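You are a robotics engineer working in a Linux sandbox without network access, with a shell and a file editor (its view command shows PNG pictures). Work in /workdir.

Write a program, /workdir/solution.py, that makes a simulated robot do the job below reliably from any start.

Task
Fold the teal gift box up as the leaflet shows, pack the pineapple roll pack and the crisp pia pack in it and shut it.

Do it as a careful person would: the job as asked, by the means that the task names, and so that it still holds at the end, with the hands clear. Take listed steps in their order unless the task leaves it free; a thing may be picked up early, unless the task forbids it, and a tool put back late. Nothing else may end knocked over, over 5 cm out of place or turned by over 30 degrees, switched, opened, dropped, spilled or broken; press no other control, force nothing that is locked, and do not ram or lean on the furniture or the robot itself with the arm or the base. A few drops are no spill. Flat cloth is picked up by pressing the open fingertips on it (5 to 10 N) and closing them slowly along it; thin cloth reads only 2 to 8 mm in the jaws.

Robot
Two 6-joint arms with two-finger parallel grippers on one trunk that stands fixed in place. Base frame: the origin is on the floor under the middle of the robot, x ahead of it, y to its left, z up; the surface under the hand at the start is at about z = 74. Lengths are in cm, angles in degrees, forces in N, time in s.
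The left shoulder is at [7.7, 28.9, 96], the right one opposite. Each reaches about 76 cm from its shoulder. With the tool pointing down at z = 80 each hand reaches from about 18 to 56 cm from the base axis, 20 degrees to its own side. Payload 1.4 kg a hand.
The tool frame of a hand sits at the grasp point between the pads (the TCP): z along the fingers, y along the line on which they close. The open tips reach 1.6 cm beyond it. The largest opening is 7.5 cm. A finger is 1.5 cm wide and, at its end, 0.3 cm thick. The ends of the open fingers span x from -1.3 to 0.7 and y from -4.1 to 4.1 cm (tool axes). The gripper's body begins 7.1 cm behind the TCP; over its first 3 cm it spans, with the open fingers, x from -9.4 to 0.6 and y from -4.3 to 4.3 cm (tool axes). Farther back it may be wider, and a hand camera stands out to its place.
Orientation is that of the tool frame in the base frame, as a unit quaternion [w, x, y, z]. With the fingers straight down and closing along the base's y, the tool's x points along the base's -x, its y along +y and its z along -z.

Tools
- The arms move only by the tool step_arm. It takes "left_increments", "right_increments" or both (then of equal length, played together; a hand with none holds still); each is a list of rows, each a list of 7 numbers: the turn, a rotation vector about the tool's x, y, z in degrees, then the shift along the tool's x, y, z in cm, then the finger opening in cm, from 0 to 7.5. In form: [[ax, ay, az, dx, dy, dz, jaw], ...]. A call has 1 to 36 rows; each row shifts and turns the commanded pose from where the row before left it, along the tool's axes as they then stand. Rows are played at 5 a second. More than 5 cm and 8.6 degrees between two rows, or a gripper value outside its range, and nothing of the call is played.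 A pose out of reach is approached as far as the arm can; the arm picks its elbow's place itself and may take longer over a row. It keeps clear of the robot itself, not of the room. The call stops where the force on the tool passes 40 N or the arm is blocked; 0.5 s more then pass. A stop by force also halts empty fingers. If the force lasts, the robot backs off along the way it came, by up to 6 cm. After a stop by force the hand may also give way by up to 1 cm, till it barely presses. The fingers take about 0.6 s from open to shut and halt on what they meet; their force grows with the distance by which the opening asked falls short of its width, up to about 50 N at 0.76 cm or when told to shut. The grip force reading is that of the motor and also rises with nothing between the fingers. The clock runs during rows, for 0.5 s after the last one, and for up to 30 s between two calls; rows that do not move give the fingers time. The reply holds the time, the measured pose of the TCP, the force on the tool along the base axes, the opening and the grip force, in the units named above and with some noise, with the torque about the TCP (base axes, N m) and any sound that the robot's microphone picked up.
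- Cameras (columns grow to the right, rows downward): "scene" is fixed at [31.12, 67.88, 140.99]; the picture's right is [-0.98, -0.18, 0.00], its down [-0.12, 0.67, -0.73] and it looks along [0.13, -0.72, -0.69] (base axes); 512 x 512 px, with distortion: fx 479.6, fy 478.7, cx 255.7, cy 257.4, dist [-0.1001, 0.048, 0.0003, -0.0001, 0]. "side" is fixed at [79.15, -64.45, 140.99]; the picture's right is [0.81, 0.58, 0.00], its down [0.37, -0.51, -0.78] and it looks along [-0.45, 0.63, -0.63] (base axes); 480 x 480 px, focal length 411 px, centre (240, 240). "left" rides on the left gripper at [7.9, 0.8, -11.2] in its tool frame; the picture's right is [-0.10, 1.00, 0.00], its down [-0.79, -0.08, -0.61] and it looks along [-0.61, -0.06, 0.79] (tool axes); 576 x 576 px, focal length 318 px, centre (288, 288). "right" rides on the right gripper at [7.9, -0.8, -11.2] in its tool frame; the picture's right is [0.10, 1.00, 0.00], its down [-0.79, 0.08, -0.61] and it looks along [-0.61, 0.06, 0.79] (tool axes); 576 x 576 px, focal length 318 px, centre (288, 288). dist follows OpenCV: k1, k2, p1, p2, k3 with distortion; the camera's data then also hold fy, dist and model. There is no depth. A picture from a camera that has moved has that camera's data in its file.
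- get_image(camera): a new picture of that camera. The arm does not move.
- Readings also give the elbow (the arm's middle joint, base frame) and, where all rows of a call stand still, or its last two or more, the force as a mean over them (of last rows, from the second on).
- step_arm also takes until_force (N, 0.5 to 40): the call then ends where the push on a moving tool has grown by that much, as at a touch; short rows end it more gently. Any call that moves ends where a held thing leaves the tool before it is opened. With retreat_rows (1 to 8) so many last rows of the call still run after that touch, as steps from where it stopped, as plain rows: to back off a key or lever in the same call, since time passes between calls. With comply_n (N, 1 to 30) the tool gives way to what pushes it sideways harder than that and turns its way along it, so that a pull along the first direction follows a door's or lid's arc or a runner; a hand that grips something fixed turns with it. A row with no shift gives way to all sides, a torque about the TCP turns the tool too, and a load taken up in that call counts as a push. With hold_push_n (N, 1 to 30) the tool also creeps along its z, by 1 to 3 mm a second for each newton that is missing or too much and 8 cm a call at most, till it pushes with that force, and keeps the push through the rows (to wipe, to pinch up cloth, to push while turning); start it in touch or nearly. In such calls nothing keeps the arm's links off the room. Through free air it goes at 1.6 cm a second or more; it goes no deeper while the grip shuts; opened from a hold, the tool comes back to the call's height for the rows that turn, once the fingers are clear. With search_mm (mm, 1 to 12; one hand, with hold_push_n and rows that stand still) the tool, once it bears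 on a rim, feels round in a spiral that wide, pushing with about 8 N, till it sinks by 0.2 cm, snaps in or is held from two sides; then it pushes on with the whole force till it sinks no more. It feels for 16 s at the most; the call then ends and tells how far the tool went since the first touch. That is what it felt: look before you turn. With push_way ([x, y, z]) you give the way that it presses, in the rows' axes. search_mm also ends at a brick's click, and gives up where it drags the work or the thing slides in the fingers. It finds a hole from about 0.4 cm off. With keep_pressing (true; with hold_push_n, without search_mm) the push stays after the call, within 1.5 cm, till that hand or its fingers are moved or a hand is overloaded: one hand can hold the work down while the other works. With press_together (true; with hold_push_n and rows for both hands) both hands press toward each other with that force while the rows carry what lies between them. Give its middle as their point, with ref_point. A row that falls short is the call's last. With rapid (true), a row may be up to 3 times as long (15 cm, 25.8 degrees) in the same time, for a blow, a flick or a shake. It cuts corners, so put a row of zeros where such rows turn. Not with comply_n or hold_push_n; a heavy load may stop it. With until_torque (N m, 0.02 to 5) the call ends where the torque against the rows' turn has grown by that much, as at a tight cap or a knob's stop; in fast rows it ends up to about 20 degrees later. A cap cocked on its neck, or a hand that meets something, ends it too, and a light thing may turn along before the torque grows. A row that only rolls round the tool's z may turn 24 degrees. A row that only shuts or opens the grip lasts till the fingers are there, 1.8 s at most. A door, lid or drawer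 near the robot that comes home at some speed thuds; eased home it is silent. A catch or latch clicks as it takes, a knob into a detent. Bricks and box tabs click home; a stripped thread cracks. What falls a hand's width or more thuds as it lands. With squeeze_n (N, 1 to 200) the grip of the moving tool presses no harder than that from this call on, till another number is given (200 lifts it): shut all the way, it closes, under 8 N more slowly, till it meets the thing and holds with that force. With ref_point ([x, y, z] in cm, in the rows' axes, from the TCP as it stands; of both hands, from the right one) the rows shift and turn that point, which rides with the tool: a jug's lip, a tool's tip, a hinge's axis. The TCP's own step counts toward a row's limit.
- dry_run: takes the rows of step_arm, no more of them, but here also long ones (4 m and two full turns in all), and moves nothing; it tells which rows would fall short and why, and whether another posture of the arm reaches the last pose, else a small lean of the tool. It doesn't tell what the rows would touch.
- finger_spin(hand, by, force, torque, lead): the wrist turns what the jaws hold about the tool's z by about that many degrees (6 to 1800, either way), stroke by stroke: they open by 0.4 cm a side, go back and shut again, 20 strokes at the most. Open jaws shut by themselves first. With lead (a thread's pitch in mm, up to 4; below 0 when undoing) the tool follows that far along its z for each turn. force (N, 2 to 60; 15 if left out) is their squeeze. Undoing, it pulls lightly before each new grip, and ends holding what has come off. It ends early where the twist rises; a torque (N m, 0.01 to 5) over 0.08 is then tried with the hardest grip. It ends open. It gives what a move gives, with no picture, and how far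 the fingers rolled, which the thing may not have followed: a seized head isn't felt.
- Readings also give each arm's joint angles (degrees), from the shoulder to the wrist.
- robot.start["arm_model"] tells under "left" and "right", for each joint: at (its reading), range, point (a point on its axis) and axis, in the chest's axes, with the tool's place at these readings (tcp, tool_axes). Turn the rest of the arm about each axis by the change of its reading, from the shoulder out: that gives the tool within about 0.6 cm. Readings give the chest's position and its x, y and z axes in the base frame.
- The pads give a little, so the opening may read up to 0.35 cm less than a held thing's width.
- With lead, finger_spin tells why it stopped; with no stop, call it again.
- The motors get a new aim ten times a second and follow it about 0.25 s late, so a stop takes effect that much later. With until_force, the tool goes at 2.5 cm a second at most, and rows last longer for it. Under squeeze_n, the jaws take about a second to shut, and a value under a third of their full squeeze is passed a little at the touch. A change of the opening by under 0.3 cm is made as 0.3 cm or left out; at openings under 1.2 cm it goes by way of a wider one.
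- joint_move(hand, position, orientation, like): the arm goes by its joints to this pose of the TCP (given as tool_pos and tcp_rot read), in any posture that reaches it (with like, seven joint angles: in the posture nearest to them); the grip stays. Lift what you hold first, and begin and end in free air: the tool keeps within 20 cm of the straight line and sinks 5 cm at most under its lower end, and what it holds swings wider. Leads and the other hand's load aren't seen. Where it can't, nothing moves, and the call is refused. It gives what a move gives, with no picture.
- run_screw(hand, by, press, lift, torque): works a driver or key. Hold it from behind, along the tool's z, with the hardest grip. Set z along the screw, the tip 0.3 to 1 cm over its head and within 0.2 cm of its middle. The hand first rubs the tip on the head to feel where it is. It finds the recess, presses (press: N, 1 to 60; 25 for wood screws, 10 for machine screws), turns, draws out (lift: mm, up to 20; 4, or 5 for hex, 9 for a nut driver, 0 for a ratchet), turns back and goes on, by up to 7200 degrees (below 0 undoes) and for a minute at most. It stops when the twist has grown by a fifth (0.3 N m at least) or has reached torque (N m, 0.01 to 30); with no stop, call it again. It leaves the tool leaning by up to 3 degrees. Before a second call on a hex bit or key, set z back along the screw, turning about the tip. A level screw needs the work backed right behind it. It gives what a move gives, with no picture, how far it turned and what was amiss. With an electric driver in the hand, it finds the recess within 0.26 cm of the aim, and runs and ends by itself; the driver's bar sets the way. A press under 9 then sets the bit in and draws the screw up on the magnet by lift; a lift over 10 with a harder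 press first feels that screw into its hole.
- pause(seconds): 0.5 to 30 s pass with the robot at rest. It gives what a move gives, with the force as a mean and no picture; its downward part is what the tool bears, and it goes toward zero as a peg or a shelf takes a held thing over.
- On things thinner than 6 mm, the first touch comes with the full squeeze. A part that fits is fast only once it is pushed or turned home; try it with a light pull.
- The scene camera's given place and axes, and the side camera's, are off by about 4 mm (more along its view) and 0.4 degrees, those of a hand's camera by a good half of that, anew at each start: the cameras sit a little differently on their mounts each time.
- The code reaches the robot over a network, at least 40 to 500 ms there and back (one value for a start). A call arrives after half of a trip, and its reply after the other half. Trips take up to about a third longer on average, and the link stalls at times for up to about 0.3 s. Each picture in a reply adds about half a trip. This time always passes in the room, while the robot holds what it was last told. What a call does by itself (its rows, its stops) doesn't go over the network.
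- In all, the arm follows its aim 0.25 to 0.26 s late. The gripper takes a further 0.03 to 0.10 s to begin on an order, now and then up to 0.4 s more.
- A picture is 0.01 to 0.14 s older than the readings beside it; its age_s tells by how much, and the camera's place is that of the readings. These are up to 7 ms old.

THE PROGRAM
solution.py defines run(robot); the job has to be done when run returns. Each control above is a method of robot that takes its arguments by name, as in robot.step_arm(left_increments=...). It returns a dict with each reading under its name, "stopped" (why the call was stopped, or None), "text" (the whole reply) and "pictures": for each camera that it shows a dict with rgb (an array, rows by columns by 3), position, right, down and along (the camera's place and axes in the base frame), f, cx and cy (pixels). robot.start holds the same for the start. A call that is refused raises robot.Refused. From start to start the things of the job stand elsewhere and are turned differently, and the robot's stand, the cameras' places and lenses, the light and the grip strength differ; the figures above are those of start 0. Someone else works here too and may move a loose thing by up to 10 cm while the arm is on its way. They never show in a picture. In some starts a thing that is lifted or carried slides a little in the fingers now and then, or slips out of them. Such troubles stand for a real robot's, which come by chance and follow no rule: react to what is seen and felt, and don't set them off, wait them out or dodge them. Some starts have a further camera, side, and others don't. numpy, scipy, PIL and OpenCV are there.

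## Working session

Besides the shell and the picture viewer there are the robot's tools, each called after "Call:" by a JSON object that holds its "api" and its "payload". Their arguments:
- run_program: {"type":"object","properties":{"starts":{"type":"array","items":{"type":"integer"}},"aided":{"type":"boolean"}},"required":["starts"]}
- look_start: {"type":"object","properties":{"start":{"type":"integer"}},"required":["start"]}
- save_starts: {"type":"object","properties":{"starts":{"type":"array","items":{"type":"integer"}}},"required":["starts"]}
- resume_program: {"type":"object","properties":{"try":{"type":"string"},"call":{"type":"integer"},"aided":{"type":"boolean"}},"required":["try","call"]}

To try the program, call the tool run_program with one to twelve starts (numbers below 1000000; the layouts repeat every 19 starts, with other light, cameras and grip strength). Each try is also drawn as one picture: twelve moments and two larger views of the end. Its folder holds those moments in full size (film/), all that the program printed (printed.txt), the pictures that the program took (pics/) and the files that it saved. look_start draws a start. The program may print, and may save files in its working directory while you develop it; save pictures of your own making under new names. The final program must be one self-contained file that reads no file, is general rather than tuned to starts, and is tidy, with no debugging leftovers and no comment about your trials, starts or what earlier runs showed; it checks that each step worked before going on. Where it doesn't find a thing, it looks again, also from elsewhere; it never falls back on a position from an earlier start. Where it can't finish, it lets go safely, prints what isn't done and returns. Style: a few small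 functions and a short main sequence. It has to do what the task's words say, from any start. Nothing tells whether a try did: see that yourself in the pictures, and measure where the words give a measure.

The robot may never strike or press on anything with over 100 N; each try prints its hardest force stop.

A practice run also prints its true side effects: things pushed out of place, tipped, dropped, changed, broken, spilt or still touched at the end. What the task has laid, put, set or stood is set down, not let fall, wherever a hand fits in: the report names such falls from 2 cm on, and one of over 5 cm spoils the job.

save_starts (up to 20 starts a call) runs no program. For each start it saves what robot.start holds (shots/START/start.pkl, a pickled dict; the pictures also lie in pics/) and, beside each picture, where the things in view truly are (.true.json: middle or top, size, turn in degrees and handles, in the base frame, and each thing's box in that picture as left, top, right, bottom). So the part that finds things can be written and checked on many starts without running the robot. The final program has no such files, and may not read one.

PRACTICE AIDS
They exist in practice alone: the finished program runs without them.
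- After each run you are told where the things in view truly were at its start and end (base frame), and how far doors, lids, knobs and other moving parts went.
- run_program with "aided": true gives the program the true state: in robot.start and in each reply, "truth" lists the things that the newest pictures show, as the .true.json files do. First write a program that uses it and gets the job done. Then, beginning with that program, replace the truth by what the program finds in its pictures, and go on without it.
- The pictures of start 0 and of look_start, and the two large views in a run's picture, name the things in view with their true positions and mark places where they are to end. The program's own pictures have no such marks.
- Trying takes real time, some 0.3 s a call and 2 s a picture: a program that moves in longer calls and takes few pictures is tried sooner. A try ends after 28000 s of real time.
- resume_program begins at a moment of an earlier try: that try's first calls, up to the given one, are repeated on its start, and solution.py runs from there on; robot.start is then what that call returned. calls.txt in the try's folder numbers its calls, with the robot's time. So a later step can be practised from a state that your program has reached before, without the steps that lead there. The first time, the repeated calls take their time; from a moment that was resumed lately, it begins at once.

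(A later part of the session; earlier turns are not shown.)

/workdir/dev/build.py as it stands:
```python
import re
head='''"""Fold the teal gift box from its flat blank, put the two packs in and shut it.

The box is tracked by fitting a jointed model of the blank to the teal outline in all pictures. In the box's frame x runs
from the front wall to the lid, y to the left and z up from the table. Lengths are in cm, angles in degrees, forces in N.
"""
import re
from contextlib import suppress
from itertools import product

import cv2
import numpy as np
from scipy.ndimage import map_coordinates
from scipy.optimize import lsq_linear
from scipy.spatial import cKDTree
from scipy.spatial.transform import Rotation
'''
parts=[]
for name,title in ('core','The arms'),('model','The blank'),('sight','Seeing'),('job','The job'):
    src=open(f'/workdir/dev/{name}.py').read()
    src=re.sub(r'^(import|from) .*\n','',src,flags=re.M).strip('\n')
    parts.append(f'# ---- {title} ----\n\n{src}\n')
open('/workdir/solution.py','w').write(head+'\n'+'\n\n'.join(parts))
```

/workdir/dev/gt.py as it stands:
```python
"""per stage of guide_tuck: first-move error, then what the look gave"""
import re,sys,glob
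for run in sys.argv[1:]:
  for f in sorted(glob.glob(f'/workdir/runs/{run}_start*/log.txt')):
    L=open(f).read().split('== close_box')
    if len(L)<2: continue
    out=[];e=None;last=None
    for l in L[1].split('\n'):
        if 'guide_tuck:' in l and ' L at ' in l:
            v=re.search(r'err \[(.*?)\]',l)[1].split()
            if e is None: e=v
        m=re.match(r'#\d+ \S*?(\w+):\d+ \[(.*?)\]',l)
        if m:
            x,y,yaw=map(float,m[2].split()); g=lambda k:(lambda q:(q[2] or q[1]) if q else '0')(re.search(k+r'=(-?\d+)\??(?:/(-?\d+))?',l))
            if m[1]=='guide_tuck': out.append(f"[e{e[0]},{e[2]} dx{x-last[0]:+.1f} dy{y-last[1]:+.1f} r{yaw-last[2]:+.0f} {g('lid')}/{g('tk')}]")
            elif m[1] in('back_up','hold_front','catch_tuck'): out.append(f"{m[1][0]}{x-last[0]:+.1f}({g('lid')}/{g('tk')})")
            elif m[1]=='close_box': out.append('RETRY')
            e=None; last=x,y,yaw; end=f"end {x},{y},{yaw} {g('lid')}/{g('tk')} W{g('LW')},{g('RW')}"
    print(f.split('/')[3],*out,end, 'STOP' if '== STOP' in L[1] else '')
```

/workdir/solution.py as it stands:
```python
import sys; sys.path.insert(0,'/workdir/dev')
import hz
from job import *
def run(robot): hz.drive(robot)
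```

Call:
{"api": "run_program", "payload": {"starts": [168,171,146,152], "aided": true}}

```text
start 168: the program ran to its end; ended at 1145 s after 703 calls; force stops 0; side effects: none; picture: runs/168_start168/film.png
truly, at the start (base frame, cm): teal gift box middle [29.3, 4.9, 74.1], turned -99.0 degrees; pineapple roll pack middle [49.7, 23.1, 74.9], turned 147.0 degrees; teal gift box inside top [29.7, 4.9, 74.3], turned -99.0 degrees; crisp pia pack middle [43.3, -23.2, 74.9], turned 15.0 degrees; teal gift box left inner wall middle [32.0, 22.8, 74.1], turned to 0.0 degrees (shut 90.0, open 0.0); teal gift box right inner wall middle [26.6, -13.0, 74.1], turned to 0.0 degrees (shut 90.0, open 0.0); teal gift box left wall top middle [31.5, 19.6, 74.1], turned to 0.0 degrees (shut 90.0, open 0.0); teal gift box left front ear middle [22.2, 16.7, 74.1], turned to -0.0 degrees (shut 90.0, open 0.0); teal gift box right wall top middle [27.1, -9.7, 74.1], turned to 0.0 degrees (shut 90.0, open 0.0); teal gift box left outer wall middle [31.0, 16.2, 74.1], turned to -0.0 degrees (shut 90.0, open 0.0)
truly, at the end (base frame, cm): teal gift box right wall top middle [43.4, -8.4, 80.3], turned to 86.3 degrees (shut 90.0, open 0.0); teal gift box left wall top middle [41.8, 7.5, 80.3], turned to 89.2 degrees (shut 90.0, open 0.0); teal gift box right outer wall middle [43.5, -8.8, 77.2], turned to 89.6 degrees (shut 90.0, open 0.0); teal gift box left outer wall middle [41.8, 7.8, 77.2], turned to 89.5 degrees (shut 90.0, open 0.0); teal gift box right lid wing middle [43.4, -7.5, 77.8], turned to 93.2 degrees (shut 90.0, open 0.0); teal gift box right inner wall middle [43.4, -8.1, 77.3], turned to 93.0 degrees (shut 90.0, open 0.0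); teal gift box left inner wall middle [41.9, 7.1, 77.3], turned to 90.1 degrees (shut 90.0, open 0.0); teal gift box left lid wing middle [42.0, 6.5, 77.8], turned to 95.1 degrees (shut 90.0, open 0.0); teal gift box lid middle [42.7, -0.5, 80.0], turned to 91.0 degrees (shut 90.0, open 0.0); teal gift box front wall middle [36.7, -1.1, 77.2], turned to 89.2 degrees (shut 90.0, open 0.0); teal gift box back wall middle [48.4, 0.1, 77.2], turned to 91.2 degrees (shut 90.0, open 0.0); gift box leaflet middle [69.8, 16.4, 87.3], turned -85.0 degrees
truly, parts that move: teal gift box left inner wall turns from 90 (shut) to 0 (open) degrees: 0 at the start, 0 to 109 on the way, 90.1 at the end; teal gift box right inner wall turns from 90 (shut) to 0 (open) degrees: 0 at the start, 0 to 110.7 on the way, 93 at the end; teal gift box left wall top turns from 90 (shut) to 0 (open) degrees: 0 at the start, 0 to 98.4 on the way, 89.2 at the end; teal gift box left front ear turns from 90 (shut) to 0 (open) degrees: -0 at the start, -26.9 to 155.4 on the way, 89.5 at the end; teal gift box right wall top turns from 90 (shut) to 0 (open) degrees: 0 at the start, 0 to 98.4 on the way, 86.3 at the end; teal gift box left outer wall turns from 90 (shut) to 0 (open) degrees: -0 at the start, -0.1 to 90.4 on the way, 89.5 at the end; teal gift box left back ear turns from 90 (shut) to 0 (open) degrees: 0 at the start, -26.4 to 160.6 on the way, 89.5 at the end; teal gift box right back ear turns from 90 (shut) to 0 (open) degrees: 0 at the start, -24.2 to 158 on the way, 89.5 at the end

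start 171: the program ran to its end; ended at 1005 s after 679 calls; force stops 0; side effects: none; picture: runs/168_start171/film.png
truly, at the start (base frame, cm): teal gift box middle [40.6, -2.6, 74.1], turned -77.0 degrees; pineapple roll pack middle [43.1, 26.3, 74.9], turned -55.0 degrees; teal gift box inside top [41.0, -2.5, 74.3], turned -77.0 degrees; crisp pia pack middle [38.5, -33.0, 74.9], turned 35.0 degrees; teal gift box right front ear middle [34.4, -14.9, 74.1], turned to -0.0 degrees (shut 90.0, open 0.0); teal gift box right outer wall middle [43.1, -13.7, 74.1], turned to -0.0 degrees (shut 90.0, open 0.0); teal gift box right wall top middle [43.9, -17.0, 74.1], turned to 0.0 degrees (shut 90.0, open 0.0); teal gift box right inner wall middle [44.6, -20.3, 74.1], turned to 0.0 degrees (shut 90.0, open 0.0); teal gift box front wall middle [31.9, -4.6, 74.1], turned to 0.0 degrees (shut 90.0, open 0.0); teal gift box left front ear middle [29.7, 5.8, 74.1], turned to -0.0 degrees (shut 90.0, open 0.0); teal gift box left wall top middle [37.3, 11.8, 74.1], turned to 0.0 degrees (shut 90.0, open 0.0); teal gift box left outer wall middle [38.1, 8.5, 74.1], turned to -0.0 degrees (shut 90.0, open 0.0); teal gift box left inner wall middle [36.6, 15.0, 74.1], turned to 0.0 degrees (shut 90.0, open 0.0); teal gift box right back ear middle [51.6, -11.0, 74.1], turned to 0.0 degrees (shut 90.0, open 0.0); teal gift box back wall middle [49.4, -0.6, 74.1], turned to -0.0 degrees (shut 90.0, open 0.0); teal gift box left back ear middle [46.9, 9.7, 74.1], turned to 0.0 degrees (shut 90.0, open 0.0)
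truly, at the end (base frame, cm): teal gift box right wall top middle [42.0, -9.0, 80.2], turned to 91.8 degrees (shut 90.0, open 0.0); teal gift box left wall top middle [40.4, 7.0, 80.2], turned to 92.1 degrees (shut 90.0, open 0.0); teal gift box right outer wall middle [42.0, -9.3, 77.2], turned to 89.6 degrees (shut 90.0, open 0.0); teal gift box right lid wing middle [41.9, -8.1, 77.8], turned to 91.3 degrees (shut 90.0, open 0.0); teal gift box left outer wall middle [40.3, 7.3, 77.2], turned to 89.6 degrees (shut 90.0, open 0.0); teal gift box right inner wall middle [42.0, -8.6, 77.2], turned to 87.5 degrees (shut 90.0, open 0.0); teal gift box left lid wing middle [40.5, 6.1, 77.8], turned to 93.0 degrees (shut 90.0, open 0.0); teal gift box left inner wall middle [40.4, 6.6, 77.2], turned to 87.2 degrees (shut 90.0, open 0.0); teal gift box lid middle [41.2, -1.0, 80.0], turned to 91.0 degrees (shut 90.0, open 0.0); teal gift box front wall middle [35.3, -1.6, 77.2], turned to 89.2 degrees (shut 90.0, open 0.0); teal gift box back wall middle [47.0, -0.4, 77.2], turned to 91.2 degrees (shut 90.0, open 0.0)
truly, parts that move: teal gift box right front ear turns from 90 (shut) to 0 (open) degrees: -0 at the start, -27.4 to 158.3 on the way, 89.5 at the end; teal gift box right outer wall turns from 90 (shut) to 0 (open) degrees: -0 at the start, -0.1 to 90.4 on the way, 89.6 at the end; teal gift box right wall top turns from 90 (shut) to 0 (open) degrees: 0 at the start, 0 to 99.1 on the way, 91.8 at the end; teal gift box right inner wall turns from 90 (shut) to 0 (open) degrees: 0 at the start, 0 to 99.4 on the way, 87.5 at the end; teal gift box front wall turns from 90 (shut) to 0 (open) degrees: 0 at the start, 0 to 147.7 on the way, 89.2 at the end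; teal gift box left front ear turns from 90 (shut) to 0 (open) degrees: -0 at the start, -27.4 to 156.3 on the way, 89.5 at the end; teal gift box left wall top turns from 90 (shut) to 0 (open) degrees: 0 at the start, 0 to 99.1 on the way, 92.1 at the end; teal gift box left outer wall turns from 90 (shut) to 0 (open) degrees: -0 at the start, -0.1 to 90.4 on the way, 89.6 at the end

start 146: the program ran to its end; ended at 1004 s after 693 calls; force stops 0; side effects: none; picture: runs/168_start146/film.png
truly, at the start (base frame, cm): teal gift box middle [39.0, 6.1, 74.1], turned -84.0 degrees; pineapple roll pack middle [51.3, 38.8, 74.9], turned 54.0 degrees; teal gift box inside top [39.4, 6.1, 74.3], turned -84.0 degrees; crisp pia pack middle [45.7, -29.1, 74.9], turned -45.0 degrees; teal gift box right front ear middle [31.3, -5.4, 74.1], turned to -0.0 degrees (shut 90.0, open 0.0); teal gift box right wall top middle [40.5, -8.6, 74.1], turned to 0.0 degrees (shut 90.0, open 0.0); teal gift box right inner wall middle [40.9, -11.9, 74.1], turned to 0.0 degrees (shut 90.0, open 0.0); teal gift box right outer wall middle [40.2, -5.2, 74.1], turned to -0.0 degrees (shut 90.0, open 0.0); teal gift box left front ear middle [29.1, 15.8, 74.1], turned to -0.0 degrees (shut 90.0, open 0.0); teal gift box left outer wall middle [37.8, 17.4, 74.1], turned to -0.0 degrees (shut 90.0, open 0.0); teal gift box front wall middle [30.1, 5.2, 74.1], turned to 0.0 degrees (shut 90.0, open 0.0); teal gift box left wall top middle [37.5, 20.8, 74.1], turned to 0.0 degrees (shut 90.0, open 0.0); teal gift box left inner wall middle [37.1, 24.1, 74.1], turned to 0.0 degrees (shut 90.0, open 0.0); teal gift box right back ear middle [48.9, -3.6, 74.1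], turned to 0.0 degrees (shut 90.0, open 0.0); teal gift box left back ear middle [46.7, 17.6, 74.1], turned to 0.0 degrees (shut 90.0, open 0.0); teal gift box back wall middle [47.9, 7.0, 74.1], turned to -0.0 degrees (shut 90.0, open 0.0)
truly, at the end (base frame, cm): teal gift box right wall top middle [42.8, -8.2, 80.3], turned to 86.7 degrees (shut 90.0, open 0.0); teal gift box left wall top middle [43.1, 7.8, 80.3], turned to 83.6 degrees (shut 90.0, open 0.0); teal gift box right outer wall middle [42.8, -8.6, 77.2], turned to 89.6 degrees (shut 90.0, open 0.0); teal gift box right inner wall middle [42.8, -7.8, 77.3], turned to 92.6 degrees (shut 90.0, open 0.0); teal gift box left outer wall middle [43.2, 8.1, 77.2], turned to 89.6 degrees (shut 90.0, open 0.0); teal gift box right lid wing middle [42.8, -7.0, 77.8], turned to 99.5 degrees (shut 90.0, open 0.0); teal gift box left inner wall middle [43.1, 7.4, 77.3], turned to 95.7 degrees (shut 90.0, open 0.0); teal gift box lid middle [43.0, -0.2, 80.0], turned to 91.0 degrees (shut 90.0, open 0.0); teal gift box front wall middle [37.0, -0.1, 77.2], turned to 89.2 degrees (shut 90.0, open 0.0); teal gift box back wall middle [48.8, -0.3, 77.2], turned to 91.2 degrees (shut 90.0, open 0.0)
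truly, parts that move: teal gift box right front ear turns from 90 (shut) to 0 (open) degrees: -0 at the start, -25.4 to 157.8 on the way, 89.5 at the end; teal gift box right wall top turns from 90 (shut) to 0 (open) degrees: 0 at the start, 0 to 98.5 on the way, 86.7 at the end; teal gift box right inner wall turns from 90 (shut) to 0 (open) degrees: 0 at the start, 0 to 105.6 on the way, 92.6 at the end; teal gift box right outer wall turns from 90 (shut) to 0 (open) degrees: -0 at the start, -0.1 to 90.4 on the way, 89.6 at the end; teal gift box left front ear turns from 90 (shut) to 0 (open) degrees: -0 at the start, -23.5 to 157.3 on the way, 89.5 at the end; teal gift box left outer wall turns from 90 (shut) to 0 (open) degrees: -0 at the start, -0.1 to 90.4 on the way, 89.6 at the end; teal gift box front wall turns from 90 (shut) to 0 (open) degrees: 0 at the start, 0 to 146.5 on the way, 89.2 at the end; teal gift box left wall top turns from 90 (shut) to 0 (open) degrees: 0 at the start, 0 to 98.4 on the way, 83.6 at the end

start 152: the program ran to its end; ended at 1176 s after 709 calls; force stops 0; side effects: none; picture: runs/168_start152/film.png
truly, at the start (base frame, cm): teal gift box middle [40.6, -2.6, 74.1], turned -77.0 degrees; pineapple roll pack middle [43.1, 26.3, 74.9], turned -55.0 degrees; teal gift box inside top [41.0, -2.5, 74.3], turned -77.0 degrees; crisp pia pack middle [38.5, -33.0, 74.9], turned 35.0 degrees; teal gift box left front ear middle [29.7, 5.8, 74.1], turned to -0.0 degrees (shut 90.0, open 0.0); teal gift box left wall top middle [37.3, 11.8, 74.1], turned to 0.0 degrees (shut 90.0, open 0.0); teal gift box right front ear middle [34.4, -14.9, 74.1], turned to -0.0 degrees (shut 90.0, open 0.0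); teal gift box left outer wall middle [38.1, 8.5, 74.1], turned to -0.0 degrees (shut 90.0, open 0.0); teal gift box left inner wall middle [36.6, 15.0, 74.1], turned to 0.0 degrees (shut 90.0, open 0.0); teal gift box right inner wall middle [44.6, -20.3, 74.1], turned to 0.0 degrees (shut 90.0, open 0.0); teal gift box right wall top middle [43.9, -17.0, 74.1], turned to 0.0 degrees (shut 90.0, open 0.0); teal gift box right outer wall middle [43.1, -13.7, 74.1], turned to -0.0 degrees (shut 90.0, open 0.0); teal gift box front wall middle [31.9, -4.6, 74.1], turned to 0.0 degrees (shut 90.0, open 0.0); teal gift box left back ear middle [46.9, 9.7, 74.1], turned to 0.0 degrees (shut 90.0, open 0.0); teal gift box right back ear middle [51.6, -11.0, 74.1], turned to 0.0 degrees (shut 90.0, open 0.0); teal gift box back wall middle [49.4, -0.6, 74.1], turned to -0.0 degrees (shut 90.0, open 0.0)
truly, at the end (base frame, cm): teal gift box right wall top middle [43.1, -8.8, 80.3], turned to 82.6 degrees (shut 90.0, open 0.0); teal gift box left wall top middle [42.5, 7.2, 80.3], turned to 82.8 degrees (shut 90.0, open 0.0); teal gift box right outer wall middle [43.1, -9.2, 77.2], turned to 89.6 degrees (shut 90.0, open 0.0); teal gift box right lid wing middle [43.1, -8.0, 77.8], turned to 89.4 degrees (shut 90.0, open 0.0); teal gift box right inner wall middle [43.1, -8.5, 77.3], turned to 96.7 degrees (shut 90.0, open 0.0); teal gift box left outer wall middle [42.4, 7.5, 77.2], turned to 89.6 degrees (shut 90.0, open 0.0); teal gift box left inner wall middle [42.5, 6.8, 77.3], turned to 96.5 degrees (shut 90.0, open 0.0); teal gift box left lid wing middle [42.5, 6.2, 77.8], turned to 93.7 degrees (shut 90.0, open 0.0); teal gift box lid middle [42.8, -0.8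, 80.0], turned to 91.0 degrees (shut 90.0, open 0.0); teal gift box front wall middle [36.8, -1.1, 77.2], turned to 89.2 degrees (shut 90.0, open 0.0); teal gift box back wall middle [48.6, -0.6, 77.2], turned to 91.2 degrees (shut 90.0, open 0.0)
truly, parts that move: teal gift box left front ear turns from 90 (shut) to 0 (open) degrees: -0 at the start, -24.1 to 152.7 on the way, 89.5 at the end; teal gift box left wall top turns from 90 (shut) to 0 (open) degrees: 0 at the start, 0 to 98.1 on the way, 82.8 at the end; teal gift box right front ear turns from 90 (shut) to 0 (open) degrees: -0 at the start, -24.4 to 153 on the way, 89.5 at the end; teal gift box left outer wall turns from 90 (shut) to 0 (open) degrees: -0 at the start, -0.1 to 90.4 on the way, 89.6 at the end; teal gift box left inner wall turns from 90 (shut) to 0 (open) degrees: 0 at the start, 0 to 106.9 on the way, 96.5 at the end; teal gift box right inner wall turns from 90 (shut) to 0 (open) degrees: 0 at the start, 0 to 106.6 on the way, 96.7 at the end; teal gift box right wall top turns from 90 (shut) to 0 (open) degrees: 0 at the start, 0 to 98.4 on the way, 82.6 at the end; teal gift box right outer wall turns from 90 (shut) to 0 (open) degrees: -0 at the start, -0.1 to 90.4 on the way, 89.6 at the end
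```

```bash
cd /workdir; dev/py dev/gt.py 168; for s in 168 171 146 152; do echo == $s; cat runs/168_start$s/printed.txt; sed -n '/== close_box/,$p' runs/168_start$s/log.txt | grep -E "purchase|hand_over" | cut -c1-230; done
```

```text
168_start146 c+1.1(7/97) h-0.2(6/98) [e-0.4,-0.2 dx+0.4 dy-0.2 r+0 12/116] [e0.4,0.7 dx+0.2 dy-0.1 r-0 26/117] b-0.3(33/117) [e-0.1,0.4 dx-0.1 dy+0.1 r-2 49/117] [e0.3,0.5 dx+0.4 dy+0.0 r-3 68/115] end 43.2,-0.5,-1.5 91/88 W100,100 
168_start152 c+1.0(7/95) h+0.1(7/95) [e-0.1,-0.4 dx+0.0 dy-0.1 r+1 13/116] [e1.3,0.7 dx+0.0 dy+0.0 r-1 28/117] b-0.2(32/115) [e0.5,0.4 dx+0.0 dy+0.0 r+1 47/122] [e0.7,0.7 dx+0.1 dy+0.0 r+0 63/123] end 42.9,-0.9,2.0 91/90 W93,91 
168_start168 c+0.5(5/98) h+0.2(5/97) [e-0.3,-0.3 dx+0.0 dy+0.0 r+0 13/117] [e1.,0.4 dx+0.0 dy-0.1 r+0 27/122] [e0.8,0.6 dx+0.0 dy+0.0 r-0 44/124] b-0.5(48/124) [e0.5,0.7 dx-0.2 dy-0.1 r-0 63/125] end 42.5,-0.5,5.8 91/90 W96,92 
168_start171 c+1.0(8/91) h+0.1(9/90) [e0.,0.3 dx-0.1 dy-0.1 r+0 19/114] [e0.8,0.1 dx+0.0 dy+0.3 r+1 25/122] [e1.3,0.8 dx+0.0 dy+0.0 r-1 44/125] b-0.3(45/123) [e1.1,2.1 dx+0.0 dy+0.0 r+0 65/123] end 42.2,-0.7,6.2 91/90 W93,91 
== 168
#627 bend_tuck>hold_tuck:572 [42.8 -0.4  3.3] d[-0.   0.   0.3] q0.79 LT=81/89 LI=98/90 RT=81/86 RI=98/93 LW=96. RW=92. purchase 18.2
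  638 1020.1 catch_tuck>hand_over:667 L at [ 5.1  2.1 16.8] err [ 0.  -0.  -0.2] w 5.81/0.1 F [-1.  0.  2.] gap 1.1 R at [ 2.6 -4.5 16.7] err [-0.  -0.1 -0.6] w 1.76/0.1 F [-0.  1. -2.] gap 0.9
  639 1022.6 catch_tuck>hand_over:668 R at [ 2.  -9.4 17.2] err [ 0.2 -0.1 -0.3] w 1.76/0.0 F [ 2.  2. -3.] gap 0.8
  640 1028.2 hand_over>withdraw:59 R at [-10.  -24.   22.8] err [ 0.2  0.1 -0.2] w 7.49/0.2 F [-3.  2. -2.] gap 0.5
#641 guide_tuck>catch_tuck:688 [43.3 -0.4  8. ] d[-0.1  0.   0. ] q0.80 LT=81/89 LI=98/90 RT=81/86 RI=98/93 lid=5. LW=97. RW=92. tk=118/98 purchase 3.5
#656 shut_lid>guide_tuck:708 [43.5 -0.3  7.6] d[-0.2  0.1 -0.4] q0.88 LT=81/89 LI=98/90 RT=81/86 lid=13. LW=96. RW=92. tk=117. purchase 4.2
#663 shut_lid>guide_tuck:708 [43.5 -0.4  7.7] d[-0.2 -0.1 -0.3] q0.87 LT=81/89 LI=98/90 RT=81/86 lid=27. LW=96. RW=92. tk=119/122 purchase 4.9
#670 shut_lid>guide_tuck:708 [43.5 -0.4  7.3] d[-0.2 -0.1 -0.7] q0.82 LT=81/89 LI=98/90 RT=81/86 lid=44. LW=96. RW=92. tk=121?/124 purchase 5.0
#685 shut_lid>guide_tuck:708 [42.8 -0.5  7.1] d[-0.2  0.   1.1] q0.82 LT=81/89 RT=81/86 lid=63. LW=96. RW=92. tk=116/125 purchase 4.4
== 171
#604 bend_tuck>hold_tuck:572 [41.6 -0.1  0.3] d[1.  0.3 0.3] q0.87 LT=81/92 LI=98/87 RT=81/92 RI=98/88 LW=94. RW=91. purchase 17.9
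  615 891.8 catch_tuck>hand_over:667 L at [ 5.3  2.  17. ] err [ 0.1 -0.1 -0.1] w 5.81/0.7 F [-4.  1.  2.] gap 1.0 R at [ 2.5 -4.6 17. ] err [-0.  -0.1 -0.3] w 1.68/0.0 F [ 2.  0. -3.] gap 0.5
  616 894.3 catch_tuck>hand_over:668 R at [ 1.4 -9.3 17.6] err [-0.3  0.2 -0.1] w 1.68/0.2 F [ 2.  2. -2.] gap 0.9
  617 899.3 hand_over>withdraw:59 R at [ -8.1 -24.8  22.7] err [-0.4  0.1 -0.3] w 7.49/0.0 F [-3.  2. -3.] gap 0.8
#618 guide_tuck>catch_tuck:688 [42.6 -0.8  5.1] d[1.  0.4 0.1] q0.83 LT=81/92 LI=98/87 RT=81/92 RI=98/88 lid=8. LW=94. RW=91. tk=119/91 purchase 3.0
#631 shut_lid>guide_tuck:708 [42.6 -0.8  4.9] d[ 0.8  0.4 -0.1] q0.90 LT=81/92 LI=98/87 RT=81/92 lid=22/19 LW=93. RW=91. tk=120/114 purchase 2.6
#638 shut_lid>guide_tuck:708 [42.6 -0.5  6.3] d[0.9 0.3 0.3] q0.90 LT=81/92 LI=98/87 RT=81/92 lid=28/25 LW=93. RW=91. tk=118/122 purchase 4.8
#645 shut_lid>guide_tuck:708 [42.6 -0.5  5.6] d[ 0.9  0.3 -0.4] q0.85 LT=81/92 LI=98/87 RT=81/92 lid=44. LW=93. RW=91. tk=113/125 purchase 5.1
#661 shut_lid>guide_tuck:708 [42.3 -0.5  6.6] d[1.  0.4 0.6] q0.84 LT=81/92 LI=98/87 RT=81/92 lid=65. LW=93. RW=91. tk=115/123 purchase 4.4
== 146
#618 bend_tuck>hold_tuck:572 [42.  -0.   5.9] d[ 0.3 -0.3 -0.1] q0.86 RT=81/87 RI=98/93 LW=100. RW=97/100 tk=4. purchase 16.2
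  627 890.7 catch_tuck>hand_over:667 L at [ 5.   2.1 16.8] err [ 0. -0. -0.] w 5.79/0.6 F [-1.  0.  3.] gap 1.2 R at [ 2.7 -4.7 16.9] err [ 0.1 -0.  -0.1] w 1.73/0.1 F [ 2.  2. -3.] gap 0.5
  628 893.1 catch_tuck>hand_over:668 R at [ 1.5 -9.6 16.8] err [-0.1 -0.1 -0.3] w 1.73/0.1 F [ 1.  0. -4.] gap 0.6
  629 898.5 hand_over>withdraw:59 R at [-10.8 -24.2  23. ] err [-0.2 -0.2  0. ] w 7.50/0.0 F [-4.  1. -2.] gap 0.3
#630 guide_tuck>catch_tuck:688 [43.1 -0.2  8.5] d[ 0.3 -0.4  0.5] q0.84 RT=81/87 RI=98/93 lid=7. LW=101. RW=97/100 tk=97. purchase 3.6
#647 shut_lid>guide_tuck:708 [43.3 -0.3  8.2] d[ 0.3 -0.4  0.2] q0.91 RT=81/87 RI=98/93 lid=12. LW=101. RW=97/100 tk=118/116 purchase 4.7
#654 shut_lid>guide_tuck:708 [43.5 -0.4  8. ] d[ 0.3 -0.3 -0. ] q0.87 RT=81/87 RI=98/93 lid=29/26 LW=100. RW=97/100 tk=117. purchase 4.7
#668 shut_lid>guide_tuck:708 [43.1 -0.5  2.7] d[ 0.2 -0.3 -0.3] q0.93 RT=81/87 RI=98/93 lid=49. LW=100. RW=97/100 tk=117?. purchase 4.5
#675 shut_lid>guide_tuck:708 [43.5 -0.5  0. ] d[ 0.3 -0.4  0. ] q0.90 RT=81/87 lid=68. LW=100. RW=97. tk=115?. purchase 3.9
== 152
#634 bend_tuck>hold_tuck:572 [41.9 -0.  -1.6] d[ 0.2 -0.   0.4] q0.68 LW=94. RW=91. purchase 19.2
  645 1047.8 catch_tuck>hand_over:667 L at [ 5.2  2.  17. ] err [ 0.   0.  -0.2] w 5.81/0.5 F [ 2. -0.  4.] gap 1.0 R at [ 3.  -4.7 17.1] err [ 0.1 -0.  -0.3] w 1.68/0.1 F [ 2.  1. -3.] gap 0.5
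  646 1050.4 catch_tuck>hand_over:668 R at [ 2.1 -9.6 18. ] err [-0.1 -0.   0.3] w 1.68/0.0 F [ 1.  1. -4.] gap 0.5
  647 1055.7 hand_over>withdraw:59 R at [ -7.5 -25.3  23. ] err [-0.3 -0.1  0. ] w 7.49/0.0 F [-2.  1. -3.] gap 0.5
#648 guide_tuck>catch_tuck:688 [42.9 -0.8  2.3] d[ 0.1 -0.1 -0.7] q0.79 lid=7. LW=94. RW=91. tk=106?/95 purchase 3.4
#663 shut_lid>guide_tuck:708 [43.  -0.8  2.9] d[-0.  -0.1 -0.1] q0.86 lid=13. LW=93. RW=91. tk=116. purchase 4.6
#670 shut_lid>guide_tuck:708 [43.  -0.8  1.9] d[-0.  -0.1 -1.1] q0.83 lid=32/28 LW=93. RW=91. tk=117. purchase 4.3
#684 shut_lid>guide_tuck:708 [42.8 -0.8  2.4] d[ 0.   0.  -0.6] q0.83 lid=47. LW=93. RW=91. tk=115/122 purchase 4.7
#691 shut_lid>guide_tuck:708 [42.9 -0.8  2.4] d[ 0.1 -0.  -0.6] q0.82 lid=63. LW=93. RW=91. tk=113/123 purchase 4.6
```

```bash
cd /workdir; dev/py dev/build.py; cp dev/job.py dev/job_169.py; cp solution.py dev/merged_169.py; wc solution.py; cat runs/167_start168/printed.txt runs/167_start171/printed.txt; sed -n 293,316p dev/job.py; sed -n 200,376p dev/sight.py
```

```text
 1466  8677 69582 solution.py
Trouble while trying to shut the lid: the lid or its tuck flap has not followed the fingers
Stopped: could not shut the lid. Not done: shut the box
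Trouble while trying to shut the lid: the lid or its tuck flap has not followed the fingers
Trouble while trying to shut the lid: the lid or its tuck flap has not followed the fingers
Trouble while trying to shut the lid: the lid or its tuck flap has not followed the fingers
Trouble while trying to shut the lid: the fingertip has slid off the tuck flap
Stopped: could not shut the lid. Not done: shut the box
def carry(box, hand, x, within=(1.3, 5)):
    """Slide the box by its lid until it stands square at this distance before the robot."""
    def at(pose, wall, *where):
        return hand_at(apply(lid_grip(hand, pose, wall, *where), TIP), lid_grip(hand, pose, max(wall, 60), slant=58 if x > 40 else 66)[:3, :3])

    def slide(box, hand):
        wall = box['back'] + .45 * box['lid']
        lift = .09 * max(60 - wall, 0)
        hand.move(at(box.pose, wall, 13.5, 1), jaw=6.5, squeeze=200)
        hand.move(at(box.pose, wall, 5.5, 1), at(box.pose, wall, 5.5, lift), step=1.5)
        hand.settle(.3, 1)
        clamp(hand, 'lid', 40)
        hand.move(at(goal, 88 if x > 40 else wall, 5.5, lift), step=1)
        hand.settle(.2, 2)
        hand.grip(6.5)
        hand.move(at(goal, wall + 3), at(goal, wall + 3, 13.5), step=1.5)
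        withdraw(hand)
        box.look({'x': x, 'y': 0, 'yaw': 0, 'back': wall, 'left wing': 12, 'lid': 2})

    goal = place(x, 0, 0)
    insist(box, 'move the box into reach', lambda: np.less(gap(box.pose, goal), within).all(), slide, hand)


def lift_flaps(box, left, right):
    def camera_pose(self, view, state):
        error, slop = np.split(state[self.names.index((view.camera, 0)):][:15], [9])
        if view.camera in self.hands:
            return self.hands[view.camera].true_pose(view.joints, error) @ self.mounts[view.camera] @ twist(slop)
        return view.given @ twist(error) @ twist(slop)

    def view(self, camera, picture=None):
        view = View(camera, picture or self.robot.get_image(camera=camera)['pictures'][camera])
        if camera in self.hands:
            hand = self.hands[camera]
            view.joints = hand.invert(view.given @ np.linalg.inv(self.given_mounts[camera]), hand.joints)[0]
        strain = 4 if camera in self.hands and self.hands[camera].push.any() else 1
        for i in range(9, 15):
            self.doubt((camera, i), strain * self.prior[self.names.index((camera, i))], 0)
        view.pose = self.camera_pose(view, self.state)
        contents = [apply(self.pose, (0, 0, 2))] if self.filled else []
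        view.sort_pixels(np.vstack([hand.links() for side, hand in self.hands.items() if side != camera] + contents))
        return view

    def search(self, views, reach, sweep):
        """Try places and turns of the box all about, and take the one that covers the most card."""
        for view in views:
            view.pose = self.camera_pose(view, self.state)
        inner = box_rims(np.eye(4), self.folds)[0]
        inner = np.vstack([.7 * inner[RIM_PANEL == i] + .3 * inner[RIM_PANEL == i].mean(0) for i in range(len(PANELS))])[::5]
        for step, reach, sweep in (2.5, reach, sweep), (.8, 3, 12):
            shifts = np.mgrid[-reach:reach + .1:step, -reach:reach + .1:step, 0:1].reshape(3, -1).T
            turns, scores = np.arange(-sweep, sweep + 1, 4 * step), []
            for yaw in turns:
                points = apply(place(*self.state[:3] + (0, 0, yaw)), inner) + shifts[:, None]
                scores.append(sum(sample(view.coarse, view.project(points)[0] / SHRINK).sum(1) for view in views))
            best_turn, best_shift = np.unravel_index(np.argmax(scores), np.shape(scores))
            self.state[:3] += (*shifts[best_shift, :2], turns[best_turn])

    def scan(self, views):
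        """A rough fit by area, one doubtful number after the other."""
        spreads = np.sqrt(np.diag(self.covariance))
        doubtful = [i for i in np.argsort(-spreads) if i < 3 + len(FOLDS) and spreads[i] > (.5 if i < 2 else 2 if i == 2 else 5)]

        def merit(state):
            rims = self.rims(state)
            return sum(view.covered(rims).sum() for view in views) - (((state - self.state)[doubtful] / spreads[doubtful]) ** 2).sum() / 2

        state = self.state.copy()
        for steps in np.linspace(-3, 3, 9), np.linspace(-1.2, 1.2, 7), np.linspace(-.4, .4, 5):
            for i in doubtful:
                state = max(state + np.outer(steps * spreads[i], np.eye(len(state))[i]), key=merit)
        return state

    def offsets(self, views, matches, state):
        """How far each matched point of the outline lies outside its edge, in units of the edge's noise."""
        rims = self.rims(state)
        return np.hstack([((view.faces([part[numbers] for part in rims], self.camera_pose(view, state))[0] - edges) * normals).sum(1) / noise
                          for view, (numbers, edges, normals, noise) in zip(views, matches)])

    def fit(self, views, reaches=(16, 10, 6, 4, 3)):
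        """Weigh the pictures' edges against what was known before."""
        live = np.flatnonzero(np.diag(self.covariance) > 0)
        known, state = np.linalg.inv(self.covariance[np.ix_(live, live)]), self.scan(views)
        for reach in reaches:
            rims = self.rims(state)
            for view in views:
                view.pose = self.camera_pose(view, state)
            matches = [view.match(rims, reach) for view in views]
            offsets = self.offsets(views, matches, state)
            slope = np.array([self.offsets(views, matches, state + .01 * unit) - offsets for unit in np.eye(len(state))[live]]).T / .01
            change = np.zeros(len(live))
            for _ in range(6):
                weighted = slope.T * .25 / (1 + ((offsets + slope @ change) / (reach / 5)) ** 2)
                information = weighted @ slope + known
                change = -np.linalg.solve(information, weighted @ offsets + known @ (state - self.state)[live])
            state[live] += change
        self.state, self.covariance[np.ix_(live, live)] = state, np.linalg.inv(information)

    def cover(self, state):
        rims = self.rims(state)
        return sum(view.covered(rims).sum() for view in self.views)

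    def best_cover(self, **choices):
        """Try all these angles of some creases. Gives the most card that the box covers, and the angles at which it does."""
        trials = [dict(zip(choices, angles)) for angles in product(*choices.values())]
        covers = [self.cover([*self.state[:3], *{**self.folds, **trial}.values()]) for trial in trials]
        return max(covers), trials[np.argmax(covers)]

    def fits(self):
        """Whether the box covers card, and little else, in the last pictures."""
        evidence = np.hstack([view.covered(self.rims(self.state)) for view in self.views])
        return evidence.sum() > max(.7 * np.abs(evidence).sum(), 60)

    def photograph(self, cameras=None):
        self.views = [self.view(camera) for camera in cameras or self.cameras]

    def look(self, expected=None, loose=1., creep=2., reaches=(16, 10, 6, 4, 3), cameras=None):
        """Measure the box anew. It may have slid, its creases may have crept, and some should now be as expected."""
        self.photograph(cameras)
        expected = expected or {}
        for name in set(FOLDS) - self.fixed:
            self.doubt(name, 15 if name in expected else creep, expected.get(name))
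        for name, spread in SLIDE.items() if loose else ():
            self.doubt(name, loose * spread, expected.get(name))
        before = self.state.copy(), self.covariance.copy()
        self.fit(self.views, reaches)
        if not self.fits():
            near = self.state, self.covariance
            self.state, self.covariance = before
            self.search(self.views, 12.5, 40)
            for name, spread in SLIDE.items():
                self.doubt(name, spread)
            self.fit(self.views, reaches)
            if self.cover(self.state) < self.cover(near[0]) + 20:
                self.state, self.covariance = near

    def measure(self, name, most=125):
        """Check the angle of a flap that may stand before other card, by the bare brown of its cut edge."""
        points, ways = along_outline(np.array([(x, y, CARD / 2) for x, y in PANELS[name][3]]), .4)
        across = points[:, None] + np.cross(ways, EZ)[:, None] * np.array([.8, .3, .15, 0, -.15, -.3])[:, None]

        def brown(view, angle):
            pixels = view.project(apply(self.pose @ panel_pose(name, {**self.folds, name: angle}), across))[0]
            tint = sample(view.red, pixels) / np.maximum(sample(view.green, pixels), 1)
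            return np.clip(tint[:, 1:].max(1) - tint[:, 0] - .06, 0, .2) @ (sample(view.evidence, pixels[:, 0]) > .5)

        def merit(angle):
            rims = box_rims(self.pose, {**self.folds, name: angle})
            return sum(brown(view, angle) + .3 * view.covered(rims).sum() for view in self.views)

        best = max(range(-25, most, 3), key=merit)
        if abs(best - self[name]) > 10:
            self.doubt(name, 3, best)

    def calibrate_hands(self, final=False):
        """Hand what is known of the arms' errors over to them."""
        for side, hand in self.hands.items():
            hand.error = np.array([self[side, i] for i in range(9)])
            hand.goal = hand.true_pose(hand.aim)
            for i in range(9 * final):
                self.doubt((side, i), 0)


def pack_evidence(view, colour):
    """Where a picture shows a pack of this colour (1), card that may hide it (a little under 0), or something else (-1)."""
    warm, purple = view.red / view.green, view.red * view.blue / view.green ** 2
    shown = (purple < .75) & (warm > .92) if colour == 'yellow' else (purple > 1.3) & (warm > 1.3)
    shown = cv2.medianBlur(shown.astype(np.uint8), 3)
    evidence = np.minimum(view.evidence, -.4 * view.evidence)
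    for contour in cv2.findContours(shown, cv2.RETR_EXTERNAL, cv2.CHAIN_APPROX_SIMPLE)[0]:
        cv2.fillConvexPoly(evidence, cv2.convexHull(contour), 1)
    return evidence


def pack_cover(views, evidences, pose):
    """The evidence that a pack at this pose covers, in square cm; near views count for more."""
    covered = []
    for view, evidence in zip(views, evidences):
        pixels, depths = view.project(apply(pose, PACK_CORNERS))
        mask = cv2.fillConvexPoly(np.zeros(evidence.shape, np.uint8), cv2.convexHull((8 * pixels).astype(np.int32)), 1, shift=3)
        covered.append(evidence[mask > 0] * (depths.min() > 3) * 25 * depths.mean() / view.lens['f'] ** 2)
    return np.hstack(covered)


def fit_pack(views, colour, pose, moves=PACK_MOVES, least=.6):
    """Shift and turn a pack's pose until it fits the pictures; None if they do not show it there."""
    evidences = [pack_evidence(view, colour) for view in views]
    for step in 2, 1, .6, .3, .15, .07:
        for x, y, yaw in moves:
            trials = [pose @ twist(count * step * np.array([x, y, 0, 0, 0, yaw])) for count in (0, -1, 1, -2, 2, -3, 3)]
            pose = max(trials, key=lambda trial: pack_cover(views, evidences, trial).sum())
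    covered = pack_cover(views, evidences, pose)
    return pose if covered.sum() > max(least * np.abs(covered).sum(), 6) else None


def find_pack(views, colour):
    """The pose of a pack that lies somewhere on the table, or None."""
    grid = np.mgrid[14:72:1., -62:63:1., TABLE + 1:TABLE + 2].transpose(1, 2, 3, 0)[:, :, 0]
    votes = sum(sample(np.maximum(pack_evidence(view, colour), -.3), view.project(grid)[0]) for view in views)
    x, y, _ = grid.reshape(-1, 3)[cv2.GaussianBlur(votes, (0, 0), 2).argmax()]
    return fit_pack(views, colour, place(x, y, 0), least=.45)
```

Call:
{"api": "run_program", "payload": {"starts": [172,173,174,175,176,177,178,179,180,181,182,183]}}

```text
start 172: the program ran to its end; ended at 1044 s after 711 calls; force stops 0; side effects: none; picture: runs/169_start172/film.png
truly, at the start (base frame, cm): teal gift box middle [39.1, 0.3, 74.1], turned -118.0 degrees; pineapple roll pack middle [50.3, 37.1, 74.9], turned -175.0 degrees; teal gift box inside top [39.4, 0.2, 74.3], turned -118.0 degrees; crisp pia pack middle [29.6, -30.7, 74.9], turned 137.0 degrees; teal gift box left front ear middle [36.3, 13.9, 74.1], turned to -0.0 degrees (shut 90.0, open 0.0); teal gift box left outer wall middle [44.4, 10.4, 74.1], turned to -0.0 degrees (shut 90.0, open 0.0); teal gift box left wall top middle [46.0, 13.4, 74.1], turned to 0.0 degrees (shut 90.0, open 0.0); teal gift box right inner wall middle [30.6, -15.7, 74.1], turned to 0.0 degrees (shut 90.0, open 0.0); teal gift box left inner wall middle [47.6, 16.3, 74.1], turned to 0.0 degrees (shut 90.0, open 0.0); teal gift box right wall top middle [32.1, -12.7, 74.1], turned to 0.0 degrees (shut 90.0, open 0.0); teal gift box front wall middle [31.2, 4.5,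 74.1], turned to 0.0 degrees (shut 90.0, open 0.0); teal gift box right outer wall middle [33.7, -9.7, 74.1], turned to -0.0 degrees (shut 90.0, open 0.0); teal gift box right front ear middle [26.3, -4.9, 74.1], turned to -0.0 degrees (shut 90.0, open 0.0); teal gift box right back ear middle [41.9, -13.2, 74.1], turned to 0.0 degrees (shut 90.0, open 0.0); teal gift box left back ear middle [51.8, 5.6, 74.1], turned to 0.0 degrees (shut 90.0, open 0.0); teal gift box back wall middle [47.0, -3.9, 74.1], turned to -0.0 degrees (shut 90.0, open 0.0)
truly, at the end (base frame, cm): teal gift box left wall top middle [41.3, 8.1, 80.3], turned to 84.9 degrees (shut 90.0, open 0.0); teal gift box right wall top middle [42.6, -7.9, 80.3], turned to 85.3 degrees (shut 90.0, open 0.0); teal gift box left outer wall middle [41.3, 8.4, 77.2], turned to 89.6 degrees (shut 90.0, open 0.0); teal gift box right outer wall middle [42.6, -8.2, 77.2], turned to 89.6 degrees (shut 90.0, open 0.0); teal gift box left lid wing middle [41.4, 7.3, 77.8], turned to 90.1 degrees (shut 90.0, open 0.0); teal gift box left inner wall middle [41.4, 7.7, 77.3], turned to 94.4 degrees (shut 90.0, open 0.0); teal gift box right inner wall middle [42.5, -7.5, 77.3], turned to 94.0 degrees (shut 90.0, open 0.0); teal gift box right lid wing middle [42.5, -6.8, 77.8], turned to 95.9 degrees (shut 90.0, open 0.0); teal gift box lid middle [42.0, 0.1, 80.0], turned to 91.0 degrees (shut 90.0, open 0.0); teal gift box front wall middle [36.0, -0.3, 77.2], turned to 89.2 degrees (shut 90.0, open 0.0); teal gift box back wall middle [47.8, 0.6, 77.2], turned to 91.2 degrees (shut 90.0, open 0.0)
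truly, parts that move: teal gift box left front ear turns from 90 (shut) to 0 (open) degrees: -0 at the start, -26 to 156.5 on the way, 89.5 at the end; teal gift box left outer wall turns from 90 (shut) to 0 (open) degrees: -0 at the start, -0.1 to 90.4 on the way, 89.6 at the end; teal gift box left wall top turns from 90 (shut) to 0 (open) degrees: 0 at the start, 0 to 98.3 on the way, 84.9 at the end; teal gift box right inner wall turns from 90 (shut) to 0 (open) degrees: 0 at the start, 0 to 106.7 on the way, 94 at the end; teal gift box left inner wall turns from 90 (shut) to 0 (open) degrees: 0 at the start, 0 to 109.8 on the way, 94.4 at the end; teal gift box right wall top turns from 90 (shut) to 0 (open) degrees: 0 at the start, 0 to 98.6 on the way, 85.3 at the end; teal gift box front wall turns from 90 (shut) to 0 (open) degrees: 0 at the start, 0 to 147.3 on the way, 89.2 at the end; teal gift box right outer wall turns from 90 (shut) to 0 (open) degrees: -0 at the start, -0.1 to 90.4 on the way, 89.6 at the end
The box is folded, packed and shut.

start 173: the program ran to its end; ended at 1052 s after 728 calls; force stops 0; side effects: none; picture: runs/169_start173/film.png
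truly, at the start (base frame, cm): teal gift box middle [33.9, 9.9, 74.1], turned -100.0 degrees; pineapple roll pack middle [54.3, 34.5, 74.9], turned 66.0 degrees; teal gift box inside top [34.3, 9.9, 74.3], turned -100.0 degrees; crisp pia pack middle [30.1, -18.4, 74.9], turned -28.0 degrees; teal gift box right front ear middle [23.3, 1.0, 74.1], turned to -0.0 degrees (shut 90.0, open 0.0); teal gift box right outer wall middle [31.9, -1.3, 74.1], turned to -0.0 degrees (shut 90.0, open 0.0); teal gift box right wall top middle [31.3, -4.6, 74.1], turned to 0.0 degrees (shut 90.0, open 0.0); teal gift box right inner wall middle [30.7, -7.9, 74.1], turned to 0.0 degrees (shut 90.0, open 0.0); teal gift box front wall middle [25.1, 11.5, 74.1], turned to 0.0 degrees (shut 90.0, open 0.0); teal gift box right back ear middle [40.7, -2.1, 74.1], turned to 0.0 degrees (shut 90.0, open 0.0); teal gift box back wall middle [42.7, 8.4, 74.1], turned to -0.0 degrees (shut 90.0, open 0.0); teal gift box right lid wing middle [49.8, -2.5, 74.1], turned to 0.0 degrees (shut 90.0, open 0.0); teal gift box left front ear middle [27.1, 21.9, 74.1], turned to -0.0 degrees (shut 90.0, open 0.0); teal gift box left outer wall middle [35.9, 21.2, 74.1], turned to -0.0 degrees (shut 90.0, open 0.0); teal gift box lid middle [51.4, 6.8, 74.1], turned to -0.0 degrees (shut 90.0, open 0.0); teal gift box left back ear middle [44.4, 18.8, 74.1], turned to 0.0 degrees (shut 90.0, open 0.0)
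truly, at the end (base frame, cm): teal gift box right wall top middle [42.6, -8.9, 80.3], turned to 87.2 degrees (shut 90.0, open 0.0); teal gift box left wall top middle [42.7, 7.2, 80.3], turned to 87.6 degrees (shut 90.0, open 0.0); teal gift box right outer wall middle [42.6, -9.2, 77.2], turned to 89.6 degrees (shut 90.0, open 0.0); teal gift box right lid wing middle [42.6, -8.0, 77.8], turned to 91.8 degrees (shut 90.0, open 0.0); teal gift box right inner wall middle [42.6, -8.5, 77.3], turned to 92.1 degrees (shut 90.0, open 0.0); teal gift box left outer wall middle [42.7, 7.5, 77.2], turned to 89.5 degrees (shut 90.0, open 0.0); teal gift box left lid wing middle [42.7, 6.2, 77.8], turned to 92.2 degrees (shut 90.0, open 0.0); teal gift box left inner wall middle [42.7, 6.8, 77.3], turned to 91.7 degrees (shut 90.0, open 0.0); teal gift box lid middle [42.6, -0.9, 80.0], turned to 91.0 degrees (shut 90.0, open 0.0); teal gift box front wall middle [36.7, -0.8, 77.2], turned to 89.2 degrees (shut 90.0, open 0.0); teal gift box back wall middle [48.5, -0.9, 77.2], turned to 91.2 degrees (shut 90.0, open 0.0)
truly, parts that move: teal gift box right front ear turns from 90 (shut) to 0 (open) degrees: -0 at the start, -26.4 to 158.6 on the way, 89.5 at the end; teal gift box right outer wall turns from 90 (shut) to 0 (open) degrees: -0 at the start, -0.1 to 90.4 on the way, 89.6 at the end; teal gift box right wall top turns from 90 (shut) to 0 (open) degrees: 0 at the start, 0 to 99.1 on the way, 87.2 at the end; teal gift box right inner wall turns from 90 (shut) to 0 (open) degrees: 0 at the start, 0 to 107.4 on the way, 92.1 at the end; teal gift box front wall turns from 90 (shut) to 0 (open) degrees: 0 at the start, 0 to 147 on the way, 89.2 at the end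; teal gift box right back ear turns from 90 (shut) to 0 (open) degrees: 0 at the start, -23.4 to 157.6 on the way, 89.6 at the end; teal gift box back wall turns from 90 (shut) to 0 (open) degrees: -0 at the start, -0 to 146.7 on the way, 91.2 at the end; teal gift box right lid wing turns from 90 (shut) to 0 (open) degrees: 0 at the start, -4.2 to 172 on the way, 91.8 at the end
The box is folded, packed and shut.

start 174: the program ran to its end; ended at 1268 s after 766 calls; force stops 1, the hardest at 40 N; side effects: none; picture: runs/169_start174/film.png
truly, at the start (base frame, cm): teal gift box middle [37.6, -14.7, 74.1], turned -78.0 degrees; pineapple roll pack middle [49.4, 26.7, 74.9], turned -61.0 degrees; teal gift box inside top [38.0, -14.6, 74.3], turned -78.0 degrees; crisp pia pack middle [59.5, -35.0, 74.9], turned -114.0 degrees; teal gift box right inner wall middle [41.3, -32.4, 74.1], turned to 0.0 degrees (shut 90.0, open 0.0); teal gift box right wall top middle [40.6, -29.1, 74.1], turned to 0.0 degrees (shut 90.0, open 0.0); teal gift box right front ear middle [31.1, -26.8, 74.1], turned to -0.0 degrees (shut 90.0, open 0.0); teal gift box right outer wall middle [39.9, -25.8, 74.1], turned to -0.0 degrees (shut 90.0, open 0.0); teal gift box right back ear middle [48.4, -23.2, 74.1], turned to 0.0 degrees (shut 90.0, open 0.0); teal gift box front wall middle [28.9, -16.5, 74.1], turned to 0.0 degrees (shut 90.0, open 0.0); teal gift box back wall middle [46.4, -12.8, 74.1], turned to -0.0 degrees (shut 90.0, open 0.0); teal gift box right lid wing middle [57.0, -20.3, 74.1], turned to 0.0 degrees (shut 90.0, open 0.0); teal gift box left front ear middle [26.8, -6.1, 74.1], turned to -0.0 degrees (shut 90.0, open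 0.0); teal gift box lid middle [55.0, -11.0, 74.1], turned to -0.0 degrees (shut 90.0, open 0.0); teal gift box left outer wall middle [35.3, -3.5, 74.1], turned to -0.0 degrees (shut 90.0, open 0.0); teal gift box left back ear middle [44.1, -2.5, 74.1], turned to 0.0 degrees (shut 90.0, open 0.0)
truly, at the end (base frame, cm): teal gift box right wall top middle [43.0, -9.0, 80.3], turned to 87.7 degrees (shut 90.0, open 0.0); teal gift box left wall top middle [41.7, 7.0, 80.3], turned to 86.1 degrees (shut 90.0, open 0.0); teal gift box right outer wall middle [43.0, -9.4, 77.2], turned to 89.5 degrees (shut 90.0, open 0.0); teal gift box right lid wing middle [42.9, -8.1, 77.8], turned to 93.6 degrees (shut 90.0, open 0.0); teal gift box right inner wall middle [43.0, -8.6, 77.3], turned to 91.6 degrees (shut 90.0, open 0.0); teal gift box left outer wall middle [41.7, 7.3, 77.2], turned to 89.6 degrees (shut 90.0, open 0.0); teal gift box left inner wall middle [41.7, 6.6, 77.3], turned to 93.2 degrees (shut 90.0, open 0.0); teal gift box left lid wing middle [41.8, 6.0, 77.8], turned to 94.4 degrees (shut 90.0, open 0.0); teal gift box lid middle [42.4, -1.0, 80.0], turned to 91.0 degrees (shut 90.0, open 0.0); teal gift box front wall middle [36.4, -1.5, 77.2], turned to 89.2 degrees (shut 90.0, open 0.0); teal gift box back wall middle [48.2, -0.6, 77.2], turned to 91.2 degrees (shut 90.0, open 0.0)
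truly, parts that move: teal gift box right inner wall turns from 90 (shut) to 0 (open) degrees: 0 at the start, 0 to 108.6 on the way, 91.6 at the end; teal gift box right wall top turns from 90 (shut) to 0 (open) degrees: 0 at the start, 0 to 98.4 on the way, 87.7 at the end; teal gift box right front ear turns from 90 (shut) to 0 (open) degrees: -0 at the start, -26.9 to 156.9 on the way, 89.5 at the end; teal gift box right outer wall turns from 90 (shut) to 0 (open) degrees: -0 at the start, -0.1 to 90.4 on the way, 89.5 at the end; teal gift box right back ear turns from 90 (shut) to 0 (open) degrees: 0 at the start, -24.7 to 156.2 on the way, 89.5 at the end; teal gift box front wall turns from 90 (shut) to 0 (open) degrees: 0 at the start, 0 to 147.4 on the way, 89.2 at the end; teal gift box back wall turns from 90 (shut) to 0 (open) degrees: -0 at the start, -0 to 147.2 on the way, 91.2 at the end; teal gift box right lid wing turns from 90 (shut) to 0 (open) degrees: 0 at the start, -4.4 to 172 on the way, 93.6 at the end
Trouble while trying to lift the back wall: stopped in row 22 (right hand): the force on the tool passed its limit at 40 N (the readings are from after the stop); the commanded pose is now the measured one
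The box is folded, packed and shut.

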